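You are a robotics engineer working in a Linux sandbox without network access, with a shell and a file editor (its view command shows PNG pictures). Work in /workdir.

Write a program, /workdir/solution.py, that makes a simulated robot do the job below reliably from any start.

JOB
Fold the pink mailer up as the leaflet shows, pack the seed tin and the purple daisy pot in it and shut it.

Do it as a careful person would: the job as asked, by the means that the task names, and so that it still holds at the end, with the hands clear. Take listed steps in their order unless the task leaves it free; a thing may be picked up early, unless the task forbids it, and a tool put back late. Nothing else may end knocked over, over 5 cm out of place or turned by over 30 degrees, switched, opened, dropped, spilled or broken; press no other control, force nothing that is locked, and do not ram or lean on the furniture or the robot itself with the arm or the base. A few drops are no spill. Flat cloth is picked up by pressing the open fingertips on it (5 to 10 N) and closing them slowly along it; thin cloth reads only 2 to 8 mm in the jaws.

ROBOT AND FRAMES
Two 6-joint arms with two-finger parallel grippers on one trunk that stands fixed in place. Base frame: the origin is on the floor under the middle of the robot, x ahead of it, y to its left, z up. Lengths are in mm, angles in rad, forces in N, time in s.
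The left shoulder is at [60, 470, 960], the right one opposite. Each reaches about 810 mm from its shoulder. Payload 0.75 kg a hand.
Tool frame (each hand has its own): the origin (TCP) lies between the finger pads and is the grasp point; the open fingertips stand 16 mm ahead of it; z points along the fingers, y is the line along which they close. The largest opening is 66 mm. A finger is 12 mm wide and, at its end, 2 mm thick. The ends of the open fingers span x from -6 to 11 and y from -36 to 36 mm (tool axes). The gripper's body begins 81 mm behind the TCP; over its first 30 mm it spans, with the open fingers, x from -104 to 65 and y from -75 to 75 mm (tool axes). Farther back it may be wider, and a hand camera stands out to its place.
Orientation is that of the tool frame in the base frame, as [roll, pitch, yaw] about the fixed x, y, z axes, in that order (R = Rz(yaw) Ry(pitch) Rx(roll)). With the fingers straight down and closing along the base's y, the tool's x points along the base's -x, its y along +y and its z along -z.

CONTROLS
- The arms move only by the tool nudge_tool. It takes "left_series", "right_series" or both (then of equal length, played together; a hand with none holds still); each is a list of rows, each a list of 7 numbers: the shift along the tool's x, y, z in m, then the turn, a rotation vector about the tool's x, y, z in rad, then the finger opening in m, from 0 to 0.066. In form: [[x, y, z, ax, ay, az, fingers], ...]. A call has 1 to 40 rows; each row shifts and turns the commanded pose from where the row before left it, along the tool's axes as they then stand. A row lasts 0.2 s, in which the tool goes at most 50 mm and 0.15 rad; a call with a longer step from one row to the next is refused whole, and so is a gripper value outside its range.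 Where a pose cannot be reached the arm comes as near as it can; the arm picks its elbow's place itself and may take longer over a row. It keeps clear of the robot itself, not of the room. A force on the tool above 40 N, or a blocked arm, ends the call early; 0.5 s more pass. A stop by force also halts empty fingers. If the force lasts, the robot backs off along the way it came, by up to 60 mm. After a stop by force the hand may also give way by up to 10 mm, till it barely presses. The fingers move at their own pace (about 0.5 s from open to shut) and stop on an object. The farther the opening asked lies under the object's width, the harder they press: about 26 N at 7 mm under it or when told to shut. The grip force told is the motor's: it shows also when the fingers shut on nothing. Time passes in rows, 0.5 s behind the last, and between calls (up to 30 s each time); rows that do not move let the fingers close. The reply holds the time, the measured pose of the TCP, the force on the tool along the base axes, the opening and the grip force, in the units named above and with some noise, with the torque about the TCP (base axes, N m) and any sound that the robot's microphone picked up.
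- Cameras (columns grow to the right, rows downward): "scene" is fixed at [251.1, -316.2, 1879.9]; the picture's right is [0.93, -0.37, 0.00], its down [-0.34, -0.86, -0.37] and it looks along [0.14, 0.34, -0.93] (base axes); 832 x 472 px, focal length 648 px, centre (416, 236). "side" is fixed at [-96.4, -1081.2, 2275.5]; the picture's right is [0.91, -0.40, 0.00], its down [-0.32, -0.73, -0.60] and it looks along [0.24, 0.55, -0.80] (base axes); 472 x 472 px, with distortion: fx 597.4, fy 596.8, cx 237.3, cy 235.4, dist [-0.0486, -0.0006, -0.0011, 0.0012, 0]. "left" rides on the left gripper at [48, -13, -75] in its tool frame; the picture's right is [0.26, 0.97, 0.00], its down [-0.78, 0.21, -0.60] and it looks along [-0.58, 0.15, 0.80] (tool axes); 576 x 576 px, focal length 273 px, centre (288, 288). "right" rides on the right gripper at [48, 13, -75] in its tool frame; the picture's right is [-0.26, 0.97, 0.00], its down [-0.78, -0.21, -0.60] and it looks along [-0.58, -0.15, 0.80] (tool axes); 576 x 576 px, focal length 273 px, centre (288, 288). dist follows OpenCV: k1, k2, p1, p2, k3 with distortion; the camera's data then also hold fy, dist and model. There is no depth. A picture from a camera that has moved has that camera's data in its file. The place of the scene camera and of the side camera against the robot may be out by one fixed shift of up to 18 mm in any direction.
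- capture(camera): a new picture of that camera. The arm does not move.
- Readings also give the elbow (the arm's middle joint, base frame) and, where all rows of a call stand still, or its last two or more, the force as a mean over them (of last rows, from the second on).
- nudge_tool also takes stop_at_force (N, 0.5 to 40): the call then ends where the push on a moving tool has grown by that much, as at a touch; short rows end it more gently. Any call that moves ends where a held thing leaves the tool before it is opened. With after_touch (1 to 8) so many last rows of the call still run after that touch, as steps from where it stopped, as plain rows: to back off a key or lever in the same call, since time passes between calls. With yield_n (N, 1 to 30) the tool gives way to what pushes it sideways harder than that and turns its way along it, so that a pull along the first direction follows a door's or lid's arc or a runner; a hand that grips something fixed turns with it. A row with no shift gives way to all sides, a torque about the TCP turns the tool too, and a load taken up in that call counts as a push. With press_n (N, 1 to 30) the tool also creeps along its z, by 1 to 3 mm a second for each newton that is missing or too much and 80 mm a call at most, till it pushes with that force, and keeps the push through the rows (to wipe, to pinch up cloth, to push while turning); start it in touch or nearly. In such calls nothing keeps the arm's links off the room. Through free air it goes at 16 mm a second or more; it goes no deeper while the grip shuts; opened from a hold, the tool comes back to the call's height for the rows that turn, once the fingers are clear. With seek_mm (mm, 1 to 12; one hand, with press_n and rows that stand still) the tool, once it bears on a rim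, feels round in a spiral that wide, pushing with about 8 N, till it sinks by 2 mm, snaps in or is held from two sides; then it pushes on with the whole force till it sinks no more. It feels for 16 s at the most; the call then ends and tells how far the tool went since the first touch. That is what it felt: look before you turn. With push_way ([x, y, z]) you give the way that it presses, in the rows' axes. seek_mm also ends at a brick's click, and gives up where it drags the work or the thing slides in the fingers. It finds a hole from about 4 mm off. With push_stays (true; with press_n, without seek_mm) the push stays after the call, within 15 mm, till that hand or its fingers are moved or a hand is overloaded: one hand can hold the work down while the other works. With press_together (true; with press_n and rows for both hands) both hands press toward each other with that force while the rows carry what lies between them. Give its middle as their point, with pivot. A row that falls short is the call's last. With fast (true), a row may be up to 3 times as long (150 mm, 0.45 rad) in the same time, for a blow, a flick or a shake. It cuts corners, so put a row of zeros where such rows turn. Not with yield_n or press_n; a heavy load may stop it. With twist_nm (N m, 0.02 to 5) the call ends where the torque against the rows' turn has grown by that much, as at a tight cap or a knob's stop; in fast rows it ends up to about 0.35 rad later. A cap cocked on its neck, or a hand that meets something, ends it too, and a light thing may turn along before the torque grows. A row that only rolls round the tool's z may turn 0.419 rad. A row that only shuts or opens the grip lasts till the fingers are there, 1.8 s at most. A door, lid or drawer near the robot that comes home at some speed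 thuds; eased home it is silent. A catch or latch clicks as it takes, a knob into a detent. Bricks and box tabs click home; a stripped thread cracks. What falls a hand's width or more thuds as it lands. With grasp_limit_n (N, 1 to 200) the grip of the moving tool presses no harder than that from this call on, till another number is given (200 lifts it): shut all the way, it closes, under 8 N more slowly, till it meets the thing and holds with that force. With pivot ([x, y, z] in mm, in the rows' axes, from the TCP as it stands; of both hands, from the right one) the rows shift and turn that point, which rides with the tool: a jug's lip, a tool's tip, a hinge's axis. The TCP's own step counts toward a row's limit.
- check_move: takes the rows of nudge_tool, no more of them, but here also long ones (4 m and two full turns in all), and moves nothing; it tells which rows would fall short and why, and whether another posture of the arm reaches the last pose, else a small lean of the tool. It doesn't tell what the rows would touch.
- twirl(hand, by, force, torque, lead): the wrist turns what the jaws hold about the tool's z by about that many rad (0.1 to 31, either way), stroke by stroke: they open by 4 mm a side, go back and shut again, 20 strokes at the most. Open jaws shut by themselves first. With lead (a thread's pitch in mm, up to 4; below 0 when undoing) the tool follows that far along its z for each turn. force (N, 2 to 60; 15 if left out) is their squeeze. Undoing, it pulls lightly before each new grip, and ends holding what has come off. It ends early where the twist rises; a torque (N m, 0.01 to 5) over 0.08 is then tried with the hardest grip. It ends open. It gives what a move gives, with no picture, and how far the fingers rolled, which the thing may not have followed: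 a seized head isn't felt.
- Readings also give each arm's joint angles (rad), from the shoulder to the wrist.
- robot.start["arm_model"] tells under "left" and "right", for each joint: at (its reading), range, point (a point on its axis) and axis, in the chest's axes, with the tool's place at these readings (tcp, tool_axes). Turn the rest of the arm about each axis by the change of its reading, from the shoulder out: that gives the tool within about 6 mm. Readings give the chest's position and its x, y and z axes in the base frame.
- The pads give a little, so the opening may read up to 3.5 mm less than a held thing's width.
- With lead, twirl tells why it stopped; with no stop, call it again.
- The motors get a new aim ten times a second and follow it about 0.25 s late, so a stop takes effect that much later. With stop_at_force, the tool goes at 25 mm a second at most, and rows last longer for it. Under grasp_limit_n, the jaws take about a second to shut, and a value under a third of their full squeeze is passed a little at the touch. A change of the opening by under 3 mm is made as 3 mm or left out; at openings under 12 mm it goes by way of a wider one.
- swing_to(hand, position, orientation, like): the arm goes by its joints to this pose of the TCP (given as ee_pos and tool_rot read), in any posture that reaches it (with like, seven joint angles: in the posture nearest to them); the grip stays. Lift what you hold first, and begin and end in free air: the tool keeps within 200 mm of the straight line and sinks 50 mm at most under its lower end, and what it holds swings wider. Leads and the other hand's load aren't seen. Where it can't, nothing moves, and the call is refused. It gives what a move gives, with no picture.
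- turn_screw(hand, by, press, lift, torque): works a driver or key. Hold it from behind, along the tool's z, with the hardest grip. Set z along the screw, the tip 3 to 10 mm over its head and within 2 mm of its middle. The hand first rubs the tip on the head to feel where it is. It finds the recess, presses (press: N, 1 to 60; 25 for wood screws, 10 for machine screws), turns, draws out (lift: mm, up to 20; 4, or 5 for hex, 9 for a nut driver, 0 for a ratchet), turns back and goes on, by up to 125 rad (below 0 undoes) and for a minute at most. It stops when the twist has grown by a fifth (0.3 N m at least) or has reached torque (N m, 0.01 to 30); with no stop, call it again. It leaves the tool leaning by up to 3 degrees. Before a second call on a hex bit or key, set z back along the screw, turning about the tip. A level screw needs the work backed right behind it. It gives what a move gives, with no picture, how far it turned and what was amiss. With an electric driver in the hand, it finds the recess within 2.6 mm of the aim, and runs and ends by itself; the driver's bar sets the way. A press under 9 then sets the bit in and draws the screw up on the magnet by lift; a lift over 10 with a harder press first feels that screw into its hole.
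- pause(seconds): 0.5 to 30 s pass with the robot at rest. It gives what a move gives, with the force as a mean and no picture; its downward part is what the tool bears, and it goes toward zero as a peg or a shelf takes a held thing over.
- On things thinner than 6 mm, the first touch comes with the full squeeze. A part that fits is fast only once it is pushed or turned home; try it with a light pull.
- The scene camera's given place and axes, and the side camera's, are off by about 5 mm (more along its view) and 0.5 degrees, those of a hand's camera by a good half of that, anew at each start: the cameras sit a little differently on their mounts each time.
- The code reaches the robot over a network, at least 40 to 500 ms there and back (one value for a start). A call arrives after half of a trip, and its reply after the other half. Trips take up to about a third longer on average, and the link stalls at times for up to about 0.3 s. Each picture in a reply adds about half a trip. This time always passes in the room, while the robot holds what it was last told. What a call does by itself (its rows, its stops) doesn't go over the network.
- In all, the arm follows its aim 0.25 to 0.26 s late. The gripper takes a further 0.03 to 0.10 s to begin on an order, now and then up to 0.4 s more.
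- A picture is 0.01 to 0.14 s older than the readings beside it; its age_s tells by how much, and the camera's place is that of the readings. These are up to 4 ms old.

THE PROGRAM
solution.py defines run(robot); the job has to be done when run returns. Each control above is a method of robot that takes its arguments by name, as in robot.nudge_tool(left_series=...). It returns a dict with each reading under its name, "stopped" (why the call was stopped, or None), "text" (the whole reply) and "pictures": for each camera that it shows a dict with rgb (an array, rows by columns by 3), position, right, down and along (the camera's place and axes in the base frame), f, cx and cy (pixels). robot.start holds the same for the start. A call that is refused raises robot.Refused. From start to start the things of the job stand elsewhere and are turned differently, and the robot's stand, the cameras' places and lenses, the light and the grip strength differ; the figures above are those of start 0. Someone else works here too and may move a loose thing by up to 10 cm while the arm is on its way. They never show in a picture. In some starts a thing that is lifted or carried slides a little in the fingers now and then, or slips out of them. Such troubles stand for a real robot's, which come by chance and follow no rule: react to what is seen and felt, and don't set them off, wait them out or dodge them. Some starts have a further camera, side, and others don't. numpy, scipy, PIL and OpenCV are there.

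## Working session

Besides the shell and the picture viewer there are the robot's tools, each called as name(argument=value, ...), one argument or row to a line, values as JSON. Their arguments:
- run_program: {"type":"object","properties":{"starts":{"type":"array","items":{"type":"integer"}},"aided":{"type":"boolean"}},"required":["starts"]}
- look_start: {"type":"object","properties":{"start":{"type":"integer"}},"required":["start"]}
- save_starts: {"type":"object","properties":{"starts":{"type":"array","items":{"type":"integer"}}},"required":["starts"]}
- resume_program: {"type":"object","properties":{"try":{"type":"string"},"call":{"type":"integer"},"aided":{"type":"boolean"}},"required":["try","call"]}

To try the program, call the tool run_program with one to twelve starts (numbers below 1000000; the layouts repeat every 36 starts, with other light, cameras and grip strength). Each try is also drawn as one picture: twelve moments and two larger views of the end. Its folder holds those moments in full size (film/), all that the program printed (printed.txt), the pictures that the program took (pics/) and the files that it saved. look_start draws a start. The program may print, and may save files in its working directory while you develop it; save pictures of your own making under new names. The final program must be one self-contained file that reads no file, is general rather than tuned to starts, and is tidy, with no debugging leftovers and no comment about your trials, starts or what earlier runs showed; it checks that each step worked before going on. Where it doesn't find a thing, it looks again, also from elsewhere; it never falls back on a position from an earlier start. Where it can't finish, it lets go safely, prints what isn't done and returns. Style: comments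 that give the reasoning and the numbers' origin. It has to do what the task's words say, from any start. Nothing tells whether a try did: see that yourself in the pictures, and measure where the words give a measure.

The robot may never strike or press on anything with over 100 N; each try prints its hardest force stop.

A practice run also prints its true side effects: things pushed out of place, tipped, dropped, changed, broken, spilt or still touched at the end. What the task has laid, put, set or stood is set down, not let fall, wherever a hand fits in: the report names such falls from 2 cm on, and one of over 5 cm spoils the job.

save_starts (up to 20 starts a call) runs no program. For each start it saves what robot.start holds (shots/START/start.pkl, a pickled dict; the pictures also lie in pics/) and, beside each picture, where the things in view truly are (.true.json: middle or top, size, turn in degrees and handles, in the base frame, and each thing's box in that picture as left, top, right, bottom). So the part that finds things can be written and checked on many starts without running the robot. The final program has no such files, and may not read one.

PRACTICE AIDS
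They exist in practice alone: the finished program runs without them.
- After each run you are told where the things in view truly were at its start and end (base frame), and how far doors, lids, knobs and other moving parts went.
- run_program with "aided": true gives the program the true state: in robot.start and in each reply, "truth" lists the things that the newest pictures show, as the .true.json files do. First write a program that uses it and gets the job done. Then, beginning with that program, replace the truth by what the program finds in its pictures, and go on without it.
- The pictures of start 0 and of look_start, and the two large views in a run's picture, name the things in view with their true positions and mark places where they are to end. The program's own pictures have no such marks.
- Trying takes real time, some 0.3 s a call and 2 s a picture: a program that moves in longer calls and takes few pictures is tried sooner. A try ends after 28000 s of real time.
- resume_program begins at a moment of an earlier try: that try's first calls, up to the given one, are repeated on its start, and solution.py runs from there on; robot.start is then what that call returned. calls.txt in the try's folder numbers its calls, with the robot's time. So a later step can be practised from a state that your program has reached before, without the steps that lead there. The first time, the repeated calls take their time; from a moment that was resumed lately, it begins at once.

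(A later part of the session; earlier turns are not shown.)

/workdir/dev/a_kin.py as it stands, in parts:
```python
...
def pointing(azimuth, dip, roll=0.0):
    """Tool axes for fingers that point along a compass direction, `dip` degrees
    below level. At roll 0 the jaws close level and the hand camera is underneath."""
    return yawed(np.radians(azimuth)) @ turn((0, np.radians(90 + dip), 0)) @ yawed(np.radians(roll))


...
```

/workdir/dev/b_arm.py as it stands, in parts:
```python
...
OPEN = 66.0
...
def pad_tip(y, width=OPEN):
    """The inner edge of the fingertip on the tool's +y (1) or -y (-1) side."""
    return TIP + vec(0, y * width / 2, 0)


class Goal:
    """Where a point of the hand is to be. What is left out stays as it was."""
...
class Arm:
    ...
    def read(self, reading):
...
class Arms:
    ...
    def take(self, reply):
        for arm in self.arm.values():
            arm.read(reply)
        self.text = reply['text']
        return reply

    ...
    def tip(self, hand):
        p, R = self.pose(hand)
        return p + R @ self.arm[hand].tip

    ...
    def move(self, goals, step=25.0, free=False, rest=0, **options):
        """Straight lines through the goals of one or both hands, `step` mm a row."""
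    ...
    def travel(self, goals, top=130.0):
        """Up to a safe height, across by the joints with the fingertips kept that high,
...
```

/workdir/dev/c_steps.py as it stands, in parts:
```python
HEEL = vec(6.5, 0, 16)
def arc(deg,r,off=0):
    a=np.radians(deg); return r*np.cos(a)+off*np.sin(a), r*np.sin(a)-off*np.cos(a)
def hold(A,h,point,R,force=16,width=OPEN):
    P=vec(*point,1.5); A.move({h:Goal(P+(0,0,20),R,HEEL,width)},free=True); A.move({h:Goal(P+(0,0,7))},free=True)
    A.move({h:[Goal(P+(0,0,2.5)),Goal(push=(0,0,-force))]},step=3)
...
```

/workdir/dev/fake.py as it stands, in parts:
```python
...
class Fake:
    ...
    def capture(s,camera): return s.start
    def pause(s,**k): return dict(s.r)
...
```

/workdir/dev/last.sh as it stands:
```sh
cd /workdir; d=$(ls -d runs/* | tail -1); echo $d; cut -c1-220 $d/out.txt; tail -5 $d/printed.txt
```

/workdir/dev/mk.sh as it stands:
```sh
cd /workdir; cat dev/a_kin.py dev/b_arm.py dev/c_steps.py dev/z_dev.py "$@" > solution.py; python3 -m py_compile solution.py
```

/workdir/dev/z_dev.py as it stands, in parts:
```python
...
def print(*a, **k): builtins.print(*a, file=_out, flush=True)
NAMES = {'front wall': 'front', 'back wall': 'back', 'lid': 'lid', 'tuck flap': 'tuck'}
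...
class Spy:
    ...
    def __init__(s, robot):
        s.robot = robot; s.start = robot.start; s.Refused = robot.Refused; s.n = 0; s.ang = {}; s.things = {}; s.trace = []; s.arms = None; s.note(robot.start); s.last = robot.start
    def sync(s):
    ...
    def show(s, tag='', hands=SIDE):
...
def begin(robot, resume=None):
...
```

```bash
cd /workdir; sh dev/last.sh
```

```text
runs/019_start21
3 over |l [184.4 137.9  69.7] e[ 2.4  0.9 -0.3] F[-7  4  1] |r [170.1 -39.5  71.4] e[0.1 0.5 1.4] F[-8 -6  2] box[0 0 1] 0 0
6 hold |l [185.  137.2  69.7] e[ 3.   0.2 -0.3] F[-5  3  2] |r [170.4 -40.5   0.6] e[ 0.4 -0.5 -3.4] F[ 0  2 15] box[0 0 2] 0 0
8 down |l [182.3 136.9   6.1] e[ 0.3 -0.1  0.1] F[-8  4  2] box[0 0 2] 0 0
9 table |l [180.6 134.8  -1. ] e[-1.4  0.8 -1. ] F[-7  4 12] box[0 0 2] 0 0
10 edge |l [181.1 130.2  -0.7] e[-0.9  1.7  0.4] F[-6  8  6] box[0 0 2] 0 0
11 wing |l [181.4 126.5  12.3] e[-0.6 -0.8  0.5] F[ 7  1 -6] box[0 0 2] 0 0 wingL=13
12 wing |l [173.2  94.   42.2] e[-8.8 -6.2 -6.7] F[-8  4  2] box[0 0 2] 0 0 wingL=0
13 off |l [181.5 132.9  45.6] e[-0.5 -2.1  0.6] F[10 -5 -3] box[0 0 2] 0 0
17 hold |l [181.2 132.7  47. ] e[-0.8 -2.3  2. ] F[ 7 -3 -3] |r [-10.4 -47.6   2.8] e[-0.4  2.4 -1.2] F[-2 -2 15] box[1 1 1] 0 0
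19 pre |l [133.  117.5   4.5] e[-1.  -2.5  0.5] F[-3  1  2] box[0 0 1] 0 0
20 root |l [136.2  83.6   0.1] e[ 2.2  7.6 -0.9] F[-7  5  5] box[7 0 1] -4 0
CHECKPOINT root 20
21 back15 |l [131.   74.6  21.5] e[-0.2 -0.4  0.8] F[ 7 -3 -5] box[7 0 1] -4 0
22 back30 |l [122.2  73.7  40.6] e[-1.1 -1.3  0.6] F[ 7 -3 -5] box[7 0 1] -4 0
23 back45 |l [109.7  74.3  58.4] e[-0.8 -0.7  1.8] F[ 8 -4 -4] box[7 0 1] -4 0
24 back60 |l [93.8 74.1 69.9] e[-0.2 -0.9  0.7] F[ 7 -3 -3] box[7 0 1] -4 0
25 off |l [ 93.8 147.3  71.4] e[-0.2 -2.7  2.1] F[ 5 -2 -3] box[7 0 1] -4 0
```

```bash
cd /workdir; ls runs/015_start21 runs/015_start21/film runs/008_start21/pics runs/007_start21/pics runs/010_start21/pics | tr '\n' ' '
```

```text
runs/007_start21/pics: 000_left.json 000_left.png 000_right.json 000_right.png 000_scene.json 000_scene.png 000_side.json 000_side.png  runs/008_start21/pics: 000_left.json 000_left.png 000_right.json 000_right.png 000_scene.json 000_scene.png 000_side.json 000_side.png  runs/010_start21/pics: 000_left.json 000_left.png 000_right.json 000_right.png 000_scene.json 000_scene.png 000_side.json 000_side.png  runs/015_start21: calls.txt film film.png out.txt pics printed.txt solution.py  runs/015_start21/film: 00_0s.png 01_8s.png 02_14s.png 03_22s.png 04_29s.png 05_35s.png 06_47s.png 07_52s.png 08_63s.png 09_68s.png 10_74s.png 11_75s.png 
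```

View /workdir/runs/015_start21/film.png

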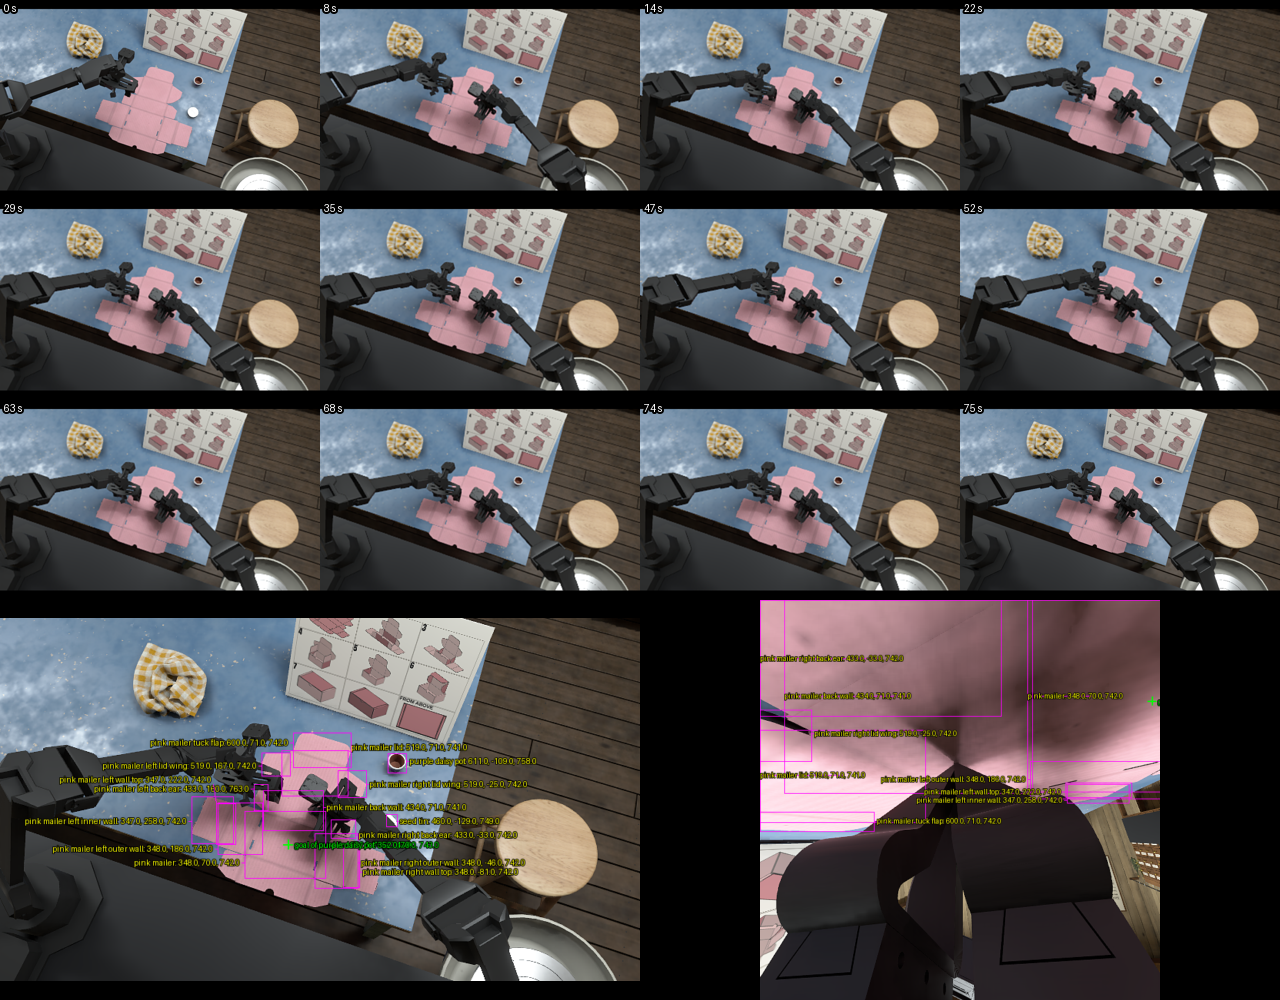

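```bash
cd /workdir; cat > dev/e11.py <<'E'
def run(robot):
    S,A=begin(robot); L,Rr='left','right'
    RL=pointing(-90,72,-90); RH=pointing(70,48,0)
    A.travel({L:Goal((182,137,70),RL,pad_tip(1),OPEN),Rr:Goal((170,-40,70),RH,HEEL,OPEN)})
    hold(A,Rr,(170,-40),RH,20); S.show('hold')
    for el,F in((72,5),(72,10),(82,5),(82,10),(60,8),(86,8),(78,8)):
        S.sync(); A.move({L:Goal((182,137,20),pointing(-90,el,-90))},free=True); A.move({L:Goal((182,135,5))},free=True)
        A.move({L:[Goal((182,134,0)),Goal(push=(0,0,-10))]},step=3); z=A.tip(L)[2]
        A.move({L:[Goal((182,134,z),push=(0,0,-6)),Goal((182,128.5,z),push=(0,-F-3,-6))]},step=3); S.show(f'el{el} F{F} z{z:.1f}',[L])
        def W(a,r=56.5):
            v,zz=arc(a,r); fv,fz=arc(a,-F); return Goal((182,72+v,zz),push=(0,fv,fz))
        A.move({L:[W(a) for a in (4,11)]}); o=[]
        for i in range(8):
            o.append((S.ang['wingL'],round(float(A.tip(L)[2]),1)))
            if S.ang['wingL']<2: break
            if el==78 and i==0: S.capture(camera='left')
            A.take(S.pause(seconds=1))
        print('   ',o)
        A.move({L:[Goal(push=(0,0,0)),Goal((182,137,20))]})
E
sh dev/mk.sh dev/e11.py; python3 - <<'E'
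s=open('/workdir/dev/z_dev.py').read()
s=s.replace("s.ang = {};","s.ang = dict.fromkeys(NAMES.values(),0.0);")
open('/workdir/dev/z_dev.py','w').write(s)
E
sh dev/mk.sh dev/e11.py; python3 dev/fake.py 21
```

```text
dry ok 46 61.599999999999994
```

run_program(
  starts=[21],
  aided=true,
)

```text
start 21: the program ran to its end; ended at 173 s after 101 calls; force stops 0; side effects: gift box lid is still touched; picture: runs/020_start21/film.png
truly, at the start (base frame, mm): pink mailer middle [344.0, 71.0, 741.0], turned -89.0 degrees; seed tin middle [460.0, -129.0, 749.0], turned 55.0 degrees; pink mailer inside top [348.0, 71.0, 743.0], turned -89.0 degrees; purple daisy pot middle [611.0, -109.0, 758.0], turned -142.0 degrees; pink mailer left back ear middle [427.0, 176.0, 741.0], turned to 0.0 degrees (shut 90.0, open 0.0); pink mailer left outer wall middle [342.0, 187.0, 741.0], turned to -0.0 degrees (shut 90.0, open 0.0); pink mailer left wall top middle [341.0, 223.0, 741.0], turned to 0.0 degrees (shut 90.0, open 0.0); pink mailer back wall middle [430.0, 73.0, 741.0], turned to -0.0 degrees (shut 90.0, open 0.0); pink mailer left inner wall middle [341.0, 258.0, 741.0], turned to 0.0 degrees (shut 90.0, open 0.0); pink mailer left front ear middle [257.0, 174.0, 741.0], turned to -0.0 degrees (shut 90.0, open 0.0); pink mailer left lid wing middle [514.0, 170.0, 741.0], turned to 0.0 degrees (shut 90.0, open 0.0); pink mailer front wall middle [258.0, 70.0, 741.0], turned to -0.0 degrees (shut 90.0, open 0.0); pink mailer lid middle [515.0, 74.0, 741.0], turned to -0.0 degrees (shut 90.0, open 0.0); pink mailer right back ear middle [430.0, -31.0, 741.0], turned to 0.0 degrees (shut 90.0, open 0.0); pink mailer right outer wall middle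 [345.0, -45.0, 741.0], turned to -0.0 degrees (shut 90.0, open 0.0); pink mailer right lid wing middle [517.0, -22.0, 741.0], turned to 0.0 degrees (shut 90.0, open 0.0)
truly, at the end (base frame, mm): pink mailer middle [345.0, 69.0, 742.0], turned -89.0 degrees; seed tin middle [460.0, -129.0, 749.0], turned 55.0 degrees; pink mailer inside top [349.0, 69.0, 743.0], turned -89.0 degrees; purple daisy pot middle [611.0, -109.0, 758.0], turned -142.0 degrees; pink mailer left lid wing middle [516.0, 163.0, 754.0], turned to 30.2 degrees (shut 90.0, open 0.0); pink mailer lid middle [517.0, 70.0, 741.0], turned to 0.0 degrees (shut 90.0, open 0.0); pink mailer right lid wing middle [518.0, -26.0, 742.0], turned to 0.1 degrees (shut 90.0, open 0.0); pink mailer tuck flap middle [598.0, 71.0, 742.0], turned to 0.1 degrees (shut 90.0, open 0.0); pink mailer back wall middle [432.0, 69.0, 742.0], turned to -0.0 degrees (shut 90.0, open 0.0); pink mailer right back ear middle [431.0, -34.0, 742.0], turned to 0.1 degrees (shut 90.0, open 0.0); pink mailer left back ear middle [429.0, 173.0, 742.0], turned to 0.0 degrees (shut 90.0, open 0.0); pink mailer right outer wall middle [346.0, -47.0, 742.0], turned to 0.0 degrees (shut 90.0, open 0.0); pink mailer left outer wall middle [344.0, 185.0, 742.0], turned to -0.0 degrees (shut 90.0, open 0.0); pink mailer left wall top middle [344.0, 220.0, 742.0], turned to -0.0 degrees (shut 90.0, open 0.0); pink mailer right wall top middle [347.0, -83.0, 742.0], turned to -0.0 degrees (shut 90.0, open 0.0); pink mailer left inner wall middle [344.0, 256.0, 742.0], turned to -0.0 degrees (shut 90.0, open 0.0)
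truly, parts that move: pink mailer left back ear turns from 90 (shut) to 0 (open) degrees: 0 at the start, 0 to 0 on the way, 0 at the end; pink mailer left outer wall turns from 90 (shut) to 0 (open) degrees: -0 at the start, -0 to -0 on the way, -0 at the end; pink mailer left wall top turns from 90 (shut) to 0 (open) degrees: 0 at the start, 0 to 0 on the way, -0 at the end; pink mailer back wall turns from 90 (shut) to 0 (open) degrees: -0 at the start, -0 to -0 on the way, -0 at the end; pink mailer left inner wall turns from 90 (shut) to 0 (open) degrees: 0 at the start, 0 to 0 on the way, -0 at the end; pink mailer left front ear turns from 90 (shut) to 0 (open) degrees: -0 at the start, -0 to -0 on the way, -0 at the end; pink mailer left lid wing turns from 90 (shut) to 0 (open) degrees: 0 at the start, 0 to 55.5 on the way, 30.2 at the end; pink mailer front wall turns from 90 (shut) to 0 (open) degrees: -0 at the start, -0 to -0 on the way, -0 at the end
```

```bash
cd /workdir; sh dev/last.sh; ls runs/020*/pics
```

```text
runs/020_start21
6 hold |l [184.8 137.1  70.6] e[2.8 0.1 0.6] F[-5  2  2] |r [170.3 -40.8   0.1] e[ 0.3 -0.8 -3.9] F[-2  0 17] box[-1  0  2] 0 0
10 el72 F5 z-1.0 |l [181.6 127.9  -0.9] e[-0.4 -0.6  0.1] F[-6 13  8] box[0 0 2] -0 0
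    [(12.9, 11.9), (13.5, 12.9), (14.2, 13.4), (14.9, 14.0), (0.2, 16.4)]
20 el72 F10 z-0.8 |l [182.2 127.9  -1.1] e[ 0.2 -0.6 -0.3] F[-9 19 10] box[ 0 -1  2] 0 0
    [(10.9, 9.4), (11.6, 10.3), (12.2, 10.7), (12.9, 11.3), (13.5, 11.8), (14.1, 12.6), (14.7, 13.1), (15.5, 13.8)]
34 el82 F5 z-1.6 |l [182.1 128.3  -1.4] e[ 0.1 -0.2  0.2] F[-13  16  12] box[0 0 2] 0 0 wingL=2
    [(16.3, 12.6), (17.4, 13.6), (18.2, 14.1), (18.9, 14.9), (19.6, 15.7), (20.3, 16.3), (21.0, 16.8), (21.6, 17.4)]
48 el82 F10 z-1.6 |l [180.4 126.2  -1.7] e[-1.6 -2.3 -0. ] F[-9 22  7] box[ 0 -1  2] -1 0 wingL=8
    [(21.5, 11.3), (22.4, 12.3), (23.2, 12.9), (23.9, 13.6), (24.5, 14.0), (25.2, 14.7), (25.8, 15.2), (26.4, 15.7)]
62 el60 F8 z-0.2 |l [175.3 115.3  -0.6] e[ -6.7 -13.2  -0.4] F[-4  8  7] box[0 0 2] -0 0 wingL=17
    [(38.1, 11.8), (38.4, 12.2), (38.8, 12.7), (39.2, 13.3), (39.6, 13.8), (40.0, 14.4), (40.4, 14.8), (40.9, 15.2)]
76 el86 F8 z-1.8 |l [181.  128.7  -1.8] e[-1.   0.2  0. ] F[-1 14 16] box[0 0 2] -0 0 wingL=21
    [(46.8, 12.6), (49.5, 14.3), (50.6, 14.9), (51.6, 15.5), (52.6, 16.2), (53.5, 16.5), (54.2, 17.0), (54.9, 17.4)]
90 el78 F8 z-1.2 |l [177.5 122.1  -1.4] e[-4.5 -6.4 -0.2] F[-3 12 12] box[0 0 2] -0 0 wingL=30
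    [(51.0, 11.7), (51.7, 12.8), (52.2, 13.6), (52.7, 14.1), (53.1, 14.9), (53.5, 15.6), (53.9, 16.1), (54.2, 16.5)]
000_left.json
000_left.png
000_right.json
000_right.png
000_scene.json
000_scene.png
000_side.json
000_side.png
116_left.json
116_left.png
```

```bash
cd /workdir; ls; ls dev; wc -l dev/*.py; cat dev/a_kin.py
```

```text
__pycache__
dev
pics
runs
shots
solution.py
start0
tmp
a_kin.py
b_arm.py
bot1.py
bot2.py
c_steps.py
card0.py
e1.py
e10.py
e11.py
e2.py
e3.py
e4.py
e5.py
e6.py
e7.py
e8.py
e9.py
fake.py
kin0.py
last.sh
lib0.py
lib1.py
mk.sh
mont.py
viz.py
z_dev.py
   96 dev/a_kin.py
  229 dev/b_arm.py
   82 dev/bot1.py
  105 dev/bot2.py
   10 dev/c_steps.py
   84 dev/card0.py
   22 dev/e1.py
   22 dev/e10.py
   19 dev/e11.py
   17 dev/e2.py
   14 dev/e3.py
   15 dev/e4.py
   17 dev/e5.py
   12 dev/e6.py
   23 dev/e7.py
   27 dev/e8.py
   19 dev/e9.py
   29 dev/fake.py
   19 dev/kin0.py
   70 dev/lib0.py
   21 dev/lib1.py
   10 dev/mont.py
   65 dev/viz.py
   63 dev/z_dev.py
 1090 total
import cv2
import numpy as np
from scipy.spatial.transform import Rotation

SIDE = {'left': 1, 'right': -1}
OTHER = {'left': 'right', 'right': 'left'}
TABLE = 740.0


def vec(*v):
    return np.array(v, float)


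def unit(v):
    return np.asarray(v, float) / np.linalg.norm(v)


def turn(v):
    """Rotation matrix of a rotation vector."""
    return cv2.Rodrigues(np.asarray(v, float))[0]


def turn_of(R):
    return Rotation.from_matrix(R).as_rotvec()


def yawed(a):
    return turn((0, 0, a))


def pointing(azimuth, dip, roll=0.0):
    """Tool axes for fingers that point along a compass direction, `dip` degrees
    below level. At roll 0 the jaws close level and the hand camera is underneath."""
    return yawed(np.radians(azimuth)) @ turn((0, np.radians(90 + dip), 0)) @ yawed(np.radians(roll))


UPPER_ARM, FOREARM, HAND = vec(60, 0, 300), 300.0, 200.0
JOINT_RANGE = np.array([[-3.054, 3.054], [-1.815, 1.221], [0.035, 3.106],
                        [-3.054, 3.054], [-1.832, 2.199], [-3.054, 3.054]])
WRIST_TO_TOOL = np.array([[0, 0, 1], [0, 1, 0], [-1, 0, 0.]])


def shoulder(hand):
    return vec(60, 470 * SIDE[hand], 960)


def chain(hand, q):
    """TCP, tool axes, and a point on and the direction of each joint's axis."""
    s = SIDE[hand]
    R1 = yawed(-s * q[0])
    R2 = R1 @ turn((0, q[1], 0))
    R3 = R2 @ turn((0, q[2] - np.pi / 2, 0))
    R4 = R3 @ turn((-s * q[3], 0, 0))
    R5 = R4 @ turn((0, q[4], 0))
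    R = R5 @ turn((-s * q[5], 0, 0)) @ WRIST_TO_TOOL
    base = shoulder(hand)
    elbow = base + R2 @ UPPER_ARM
    wrist = elbow + FOREARM * R3[:, 0]
    points = np.array([base, base, elbow, wrist, wrist, wrist])
    axes = np.array([-s * R1[:, 2], R2[:, 1], R3[:, 1], -s * R4[:, 0], R5[:, 1], -s * R[:, 2]])
    return wrist + HAND * R[:, 2], R, points, axes


def forward(hand, q):
    return chain(hand, q)[:2]


def postures(hand, p, R):
    """Both wrist postures that put the TCP at this pose; none if it is too far."""
    s = SIDE[hand]
    d = p - HAND * R[:, 2] - shoulder(hand)
    far, upper = np.linalg.norm(d), np.linalg.norm(UPPER_ARM)
    if far > upper + FOREARM - 0.01:
        return []
    bend = np.arctan2(UPPER_ARM[0], UPPER_ARM[2])
    q0 = -s * np.arctan2(d[1], d[0])
    q1 = (np.pi / 2 - np.arctan2(d[2], np.hypot(d[0], d[1])) - bend
          - np.arccos((upper ** 2 + far ** 2 - FOREARM ** 2) / (2 * upper * far)))
    q2 = np.pi + bend - np.arccos((upper ** 2 + FOREARM ** 2 - far ** 2) / (2 * upper * FOREARM))
    M = (yawed(-s * q0) @ turn((0, q1 + q2 - np.pi / 2, 0))).T @ R @ WRIST_TO_TOOL.T
    a, b, c = np.arctan2(M[1, 0], -M[2, 0]), np.arccos(np.clip(M[0, 0], -1, 1)), np.arctan2(M[0, 1], M[0, 2])
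    return [vec(q0, q1, q2, wrap(-s * (a + k)), b * sign, wrap(-s * (c + k))) for k, sign in ((0, 1), (np.pi, -1))]


def wrap(a):
    return (a + np.pi) % (2 * np.pi) - np.pi


def nearest_posture(hand, p, R, near):
    """The posture for this pose that the arm comes to from `near` without a jump."""
    options = [near + wrap(q - near) for q in postures(hand, p, R)]
    return min(options, key=lambda q: abs(q - near).sum()) if options else None


def in_range(q, margin=0.0):
    return bool((q > JOINT_RANGE[:, 0] + margin).all() and (q < JOINT_RANGE[:, 1] - margin).all())
```

```bash
cd /workdir; cat dev/b_arm.py dev/c_steps.py dev/z_dev.py
```

```text
# ---------------------------------------------------------------- moving the arms

# Points of the hand in tool axes. The fingertips end 16 mm ahead of the TCP and
# their middle is 2.5 mm off its x.
TIP = vec(2.5, 0, 15.5)
OPEN = 66.0
# Joint stiffness in N m/rad, from how far the command must lead to give a push.
STIFFNESS = vec(68, 330, 290, 30, 70, 20)


class Trouble(Exception):
    """A step did not go as it should."""


def pad_tip(y, width=OPEN):
    """The inner edge of the fingertip on the tool's +y (1) or -y (-1) side."""
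    return TIP + vec(0, y * width / 2, 0)


class Goal:
    """Where a point of the hand is to be. What is left out stays as it was."""

    def __init__(self, point=None, axes=None, tip=None, width=None, push=None):
        self.point, self.axes, self.tip, self.width, self.push = point, axes, tip, width, push


def joint_lag(hand, q):
    """Middle and half width (rad) of the band by which each joint trails its command:
    gravity droops the shoulder and elbow, and friction grows with their load."""
    p, R, points, axes = chain(hand, q)
    weights = (((points[1] + points[2]) / 2, 7.8, 1), ((points[2] + points[3]) / 2, 6.9, 2),
               (points[3] + 90 * R[:, 2], 9.8, 5))
    load = np.zeros(6)
    for place, newtons, last in weights:
        arms = place - points[:last + 1]
        load[:last + 1] += newtons / 1000 * (arms[:, 0] * axes[:last + 1, 1] - arms[:, 1] * axes[:last + 1, 0])
    middle = -load * vec(0, 2.7, 2.0, 9, 9, 0)
    half = vec(2.4, 2.0, 2.0, 3.5, 4.0, 3.0) + abs(load) * vec(0, 1.7, 1.7, 0, 0, 0)
    return middle / 1000, half / 1000


class Arm:
    """One arm: what it reads, what it was told, and where it is meant to be."""

    def __init__(self, hand, reading):
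        self.hand = hand
        self.offset = np.zeros(6)       # true joint angles less their readings
        self.trim = np.zeros((2, 6))    # lag beyond the model, going down and going up
        self.tip = TIP
        self.read(reading)
        self.width = float(np.clip(self.opening, 0, OPEN))
        self.start_from(self.measured)

    def read(self, reading):
        h = self.hand
        p = np.array(reading[h + '_ee_pos'], float)
        R = Rotation.from_euler('xyz', reading[h + '_tool_rot']).as_matrix()
        q = np.delete(np.array(reading[h + '_joint angles'], float), 2)
        for _ in range(2):              # the pose reading is steadier than the joint readings
            at, axes_now, points, axes = chain(h, q)
            J = np.hstack([np.cross(axes, at - points) / 200, axes])
            q = q + np.linalg.solve(J @ J.T + 1e-3 * np.eye(6), J @ np.r_[(p - at) / 200, turn_of(R @ axes_now.T)])
        self.measured, self.q = (p, R), q
        self.opening = reading[h + '_width']
        self.force = np.array(reading[h + '_contact_force'], float)

    def start_from(self, commanded):
        self.commanded = commanded
        self.q_told = nearest_posture(self.hand, *commanded, self.q)
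        self.aim = self.q + self.offset
        self.way = np.zeros(6)
        self.push = np.zeros(3)

    def pose(self):
        return forward(self.hand, self.q + self.offset)

    def row_to(self, q, width, push):
        """The nudge_tool row that brings the true joints to q, pushing with this force."""
        self.way = np.clip(self.way + (q - self.aim) / 0.0007, -1, 1)
        middle, half = joint_lag(self.hand, q)
        p, R, points, axes = chain(self.hand, q)
        torque = np.cross(axes, p + R @ self.tip - points) @ push / 1000
        up = (self.way + 1) / 2
        self.q_told = (q - self.offset + middle + half * self.way + torque / STIFFNESS
                       + up * self.trim[1] + (1 - up) * self.trim[0])
        if not in_range(self.q_told):
            raise Trouble(f'the {self.hand} arm cannot take that pose {q}')
        p, R = forward(self.hand, self.q_told)
        before, R0 = self.commanded
        self.commanded, self.aim, self.width, self.push = (p, R), q, width, push
        return [float(x) for x in (*(R0.T @ (p - before) / 1000), *turn_of(R0.T @ R), width / 1000)]

    def learn(self, q_before):
        """After a move through free air, a joint that moved shows its real lag."""
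        middle, half = joint_lag(self.hand, self.q)
        for j in range(6):
            if abs(self.way[j]) == 1 and (self.q[j] - q_before[j]) * self.way[j] > 0.001:
                side = int(self.way[j] > 0)
                extra = self.q_told[j] - self.q[j] - middle[j] - half[j] * self.way[j]
                self.trim[side, j] += 0.6 * (np.clip(extra, -0.012, 0.012) - self.trim[side, j])


class Arms:
    """Moves both hands in the mailer's frame: origin under the middle of its floor,
    u toward the lid, v to the left, z up from the table."""

    def __init__(self, robot):
        self.robot = robot
        self.arm = {h: Arm(h, robot.start) for h in SIDE}
        self.axes, self.origin = np.eye(3), vec(0, 0, TABLE)
        self.text = ''

    def take(self, reply):
        for arm in self.arm.values():
            arm.read(reply)
        self.text = reply['text']
        return reply

    def to_base(self, p, R):
        return self.origin + self.axes @ p, self.axes @ R

    def from_base(self, p, R):
        return self.axes.T @ (p - self.origin), self.axes.T @ R

    def pose(self, hand):
        return self.from_base(*self.arm[hand].pose())

    def aim(self, hand):
        return self.from_base(*forward(hand, self.arm[hand].aim))

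    def tip(self, hand):
        p, R = self.pose(hand)
        return p + R @ self.arm[hand].tip

    def miss(self, hand):
        """How far the working point of the hand is from where it is meant to be."""
        p, R = self.aim(hand)
        return self.tip(hand) - p - R @ self.arm[hand].tip

    def swing(self, hand, p, R):
        """An absolute move in the base frame, after which the commanded pose is known exactly."""
        self.take(self.robot.swing_to(hand=hand, position=[float(x) for x in p],
                                      orientation=[float(x) for x in Rotation.from_matrix(R).as_euler('xyz')]))
        self.arm[hand].start_from((p, R))

    def stations(self, hand, goals):
        """TCP, axes, opening and push at the start and at each goal."""
        arm = self.arm[hand]
        out = [(*self.aim(hand), arm.width, self.axes.T @ arm.push)]
        for g in goals:
            p, R, width, push = out[-1]
            point = p + R @ (arm.tip if g.tip is None else g.tip) if g.point is None else vec(*g.point)
            arm.tip = arm.tip if g.tip is None else g.tip
            R = R if g.axes is None else g.axes
            out.append((point - R @ arm.tip, R, width if g.width is None else g.width,
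                        push if g.push is None else vec(*g.push)))
        return out

    def move(self, goals, step=25.0, free=False, rest=0, **options):
        """Straight lines through the goals of one or both hands, `step` mm a row."""
        goals = {h: g if isinstance(g, list) else [g] for h, g in goals.items()}
        count = max(map(len, goals.values()))
        ways = {h: self.stations(h, g + [Goal()] * (count - len(g))) for h, g in goals.items()}
        tracks = {h: [] for h in ways}
        for i in range(count):
            n = 1
            for way in ways.values():
                (p0, R0, _, f0), (p1, R1, _, f1) = way[i:i + 2]
                n = max(n, np.linalg.norm(p1 - p0) / step, np.linalg.norm(turn_of(R0.T @ R1)) / 0.1,
                        np.linalg.norm(f1 - f0) / 5)
            n = int(np.ceil(n - 1e-6))
            for h, way in ways.items():
                (p0, R0, w0, f0), (p1, R1, w1, f1) = way[i:i + 2]
                for t in np.arange(1, n + 1) / n:
                    near = tracks[h][-1][0] if tracks[h] else self.arm[h].aim
                    q = nearest_posture(h, *self.to_base(p0 + t * (p1 - p0), R0 @ turn(t * turn_of(R0.T @ R1))), near)
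                    if q is None or not in_range(q - self.arm[h].offset, 0.015):
                        raise Trouble(f'the {h} arm cannot reach {p1} {q}')
                    tracks[h].append((q, w0 + t * (w1 - w0), self.axes @ (f0 + t * (f1 - f0))))
        return self.play(tracks, free, rest, **options)

    def best_posture(self, hand, p, R):
        """Of the wrist's two postures for a pose, the one farther from its end stops."""
        options = [q for q in postures(hand, *self.to_base(p, R)) if in_range(q - self.arm[hand].offset, 0.05)]
        if not options:
            raise Trouble(f'the {hand} arm cannot reach {p}')
        return min(options, key=lambda q: (q[[3, 5]] ** 4).sum())

    def travel(self, goals, top=130.0):
        """Up to a safe height, across by the joints with the fingertips kept that high,
        and down to the goal. This passes the wrist's straight posture without a whirl."""
        tracks = {}
        for h, g in goals.items():
            arm = self.arm[h]
            p, R, width, _ = self.stations(h, [g])[1]
            end = self.best_posture(h, p, R)
            tracks[h] = (arm.aim, end, width)
        n = int(max(abs((q1 - q0) * vec(1.6, 1.6, 1.6, 1, 1.2, 1)).max() for q0, q1, _ in tracks.values()) / 0.075) + 1
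        return self.play({h: [(q0 + (q1 - q0) * k / n, width, np.zeros(3)) for k in range(1, n + 1)]
                          for h, (q0, q1, width) in tracks.items()}, True)

    def play(self, tracks, free=False, rest=0, **options):
        before = {h: self.arm[h].q for h in tracks}
        for first in range(0, len(next(iter(tracks.values()))), 36):
            series = {h + '_series': [self.arm[h].row_to(*s) for s in track[first:first + 36]] for h, track in tracks.items()}
            for rows in series.values():
                rows += [[0.0] * 6 + rows[-1][6:]] * rest
            reply = self.take(self.robot.nudge_tool(**series, **options))
            if reply['stopped'] or 'approached as far' in reply['text']:
                for arm in self.arm.values():
                    arm.start_from(arm.measured)
                raise Trouble('a move ended early: ' + (reply['stopped'] or reply['text']))
        for h in tracks if free is True else free or ():
            self.arm[h].learn(before[h])
        return reply

    def settle(self, *hands, within=0.8):
        """Takes out what is left of the lag; only for hands in free air."""
        for _ in range(3):
            off = [h for h in hands if np.linalg.norm(self.miss(h)) > within]
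            if not off:
                break
            for h in off:
                arm = self.arm[h]
                error = arm.aim - arm.q - arm.offset
                arm.way = np.where(abs(error) > 0.0008, np.sign(error), arm.way)
            self.move({h: Goal() for h in off}, free=True)


HEEL = vec(6.5, 0, 16)
def arc(deg,r,off=0):
    a=np.radians(deg); return r*np.cos(a)+off*np.sin(a), r*np.sin(a)-off*np.cos(a)
def hold(A,h,point,R,force=16,width=OPEN):
    P=vec(*point,1.5); A.move({h:Goal(P+(0,0,20),R,HEEL,width)},free=True); A.move({h:Goal(P+(0,0,7))},free=True)
    A.move({h:[Goal(P+(0,0,2.5)),Goal(push=(0,0,-force))]},step=3)
def let_go(A,h,up=30):
    p,R=A.aim(h); A.move({h:[Goal(push=(0,0,0)),Goal(p+R@A.arm[h].tip+(0,0,up))]},free=True)


import pickle, builtins, os, sys
np.set_printoptions(precision=1, suppress=True, linewidth=200)
_out = open('out.txt', 'w')
def print(*a, **k): builtins.print(*a, file=_out, flush=True)
NAMES = {'front wall': 'front', 'back wall': 'back', 'lid': 'lid', 'tuck flap': 'tuck'}
for _s, _n in (('left', 'L'), ('right', 'R')):
    NAMES.update({_s + ' outer wall': 'outer' + _n, _s + ' wall top': 'top' + _n, _s + ' inner wall': 'inner' + _n,
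                  _s + ' front ear': 'earF' + _n, _s + ' back ear': 'earB' + _n, _s + ' lid wing': 'wing' + _n})
class Spy:
    """wraps the robot: counts calls, keeps the truth and a trace"""
    def __init__(s, robot):
        s.robot = robot; s.start = robot.start; s.Refused = robot.Refused; s.n = 0; s.ang = dict.fromkeys(NAMES.values(),0.0); s.things = {}; s.trace = []; s.arms = None; s.note(robot.start); s.last = robot.start
    def sync(s):
        P={'front wall':(-54,0),'back wall':(54,0),'left outer wall':(0,83.4),'right outer wall':(0,-83.4)}; a=[];b=[]
        for t in s.fresh:
            k=t['name'].replace('pink mailer ','')
            if k=='pink mailer': a.append((0,0)); b.append(t['centre'][:2]); yaw=t['yaw']+90
            if k in P: a.append(P[k]); b.append(t['pivot'][:2])
        if not a: return
        a=np.array(a,float); b=np.array(b); da=a-a.mean(0); db=b-b.mean(0)
        ang=np.arctan2((da[:,0]*db[:,1]-da[:,1]*db[:,0]).sum(),(da*db).sum()) if len(a)>2 else np.radians(yaw)
        A=s.arms; A.axes=yawed(ang); A.origin=vec(*(b.mean(0)-A.axes[:2,:2]@a.mean(0)),740)
    def note(s, r):
        if 'truth' in r: s.fresh = r['truth']
        for t in r.get('truth') or []:
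            k = t['name'].replace('pink mailer ', ''); s.things[k] = t
            if k in NAMES: s.ang[NAMES[k]] = t['now']
    def __getattr__(s, name):
        def f(**k):
            r = getattr(s.robot, name)(**k); s.n += 1; s.note(r)
            if 'left_ee_pos' in r: s.last = r
            for l in r.get('text', '').split('\n'):
                if any(w in l for w in ('short', 'sound', 'heard', 'click')): print('   >>', s.n, l[:200])
            return r
        return f
    def box(s):
        m = s.things.get('pink mailer')
        return m and (vec(*m['centre']), m['yaw'] + 90, m['tilt'])
    def show(s, tag='', hands=SIDE):
        A = s.arms; o = f'{s.n} {tag}'
        for h in hands:
            a = A.arm[h]; o += f" |{h[0]} {A.tip(h)} e{A.miss(h)} F{np.round(A.axes.T @ a.force).astype(int)}" + (f' w{a.opening}' if .5 < a.opening < 65 else '')
        b = s.box(); ang = {k: round(v) for k, v in s.ang.items()}
        if b: o += f' box{np.round(A.axes.T @ (b[0] - A.origin)).astype(int)} {b[1] - np.degrees(np.arctan2(A.axes[1,0], A.axes[0,0])):.0f} {b[2]}'
        old = s.trace[-1]['ang'] if s.trace else {}
        print(o, *[f'{k}={v}' for k, v in ang.items() if v != round(old.get(k, 0))])
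        s.trace.append(dict(n=s.n, tag=tag, ang=dict(s.ang), box=b, frame=(A.axes, A.origin), hands={h: (*A.pose(h), A.arm[h].opening) for h in SIDE}, q={h: A.arm[h].aim for h in SIDE}))
        pickle.dump(s.trace, open('trace.pkl', 'wb'))
    def keep(s, name):
        A = s.arms; print('CHECKPOINT', name, s.n)
        pickle.dump(dict(n=s.n, arm={h: a.__dict__ for h, a in A.arm.items()}, axes=A.axes, origin=A.origin, ang=s.ang), open(name + '.pkl', 'wb'))
def begin(robot, resume=None):
    S = Spy(robot); A = S.arms = Arms(S)
    if resume:
        d = pickle.load(open('/workdir/runs/' + resume + '.pkl', 'rb')); S.n = d['n']; A.axes, A.origin = d['axes'], d['origin']; S.ang = {**d['ang'], **S.ang}
        for h in SIDE: A.arm[h].__dict__.update(d['arm'][h])
    else:
        A.arm['left'].offset = np.radians([-.46, .14, -.09, 1.04, .22, -4.7]); A.arm['right'].offset = np.radians([.93, 1.04, -1.06, -3.42, 1.11, -.15])
        for h, s in SIDE.items(): A.swing(h, vec(320, 220 * s, 950), pointing(-60 * s, 85))
        c0, a = pickle.load(open('/workdir/tmp/poses.pkl', 'rb'))[21]; A.axes, A.origin = yawed(a), vec(*c0, 740)
    return S, A
```

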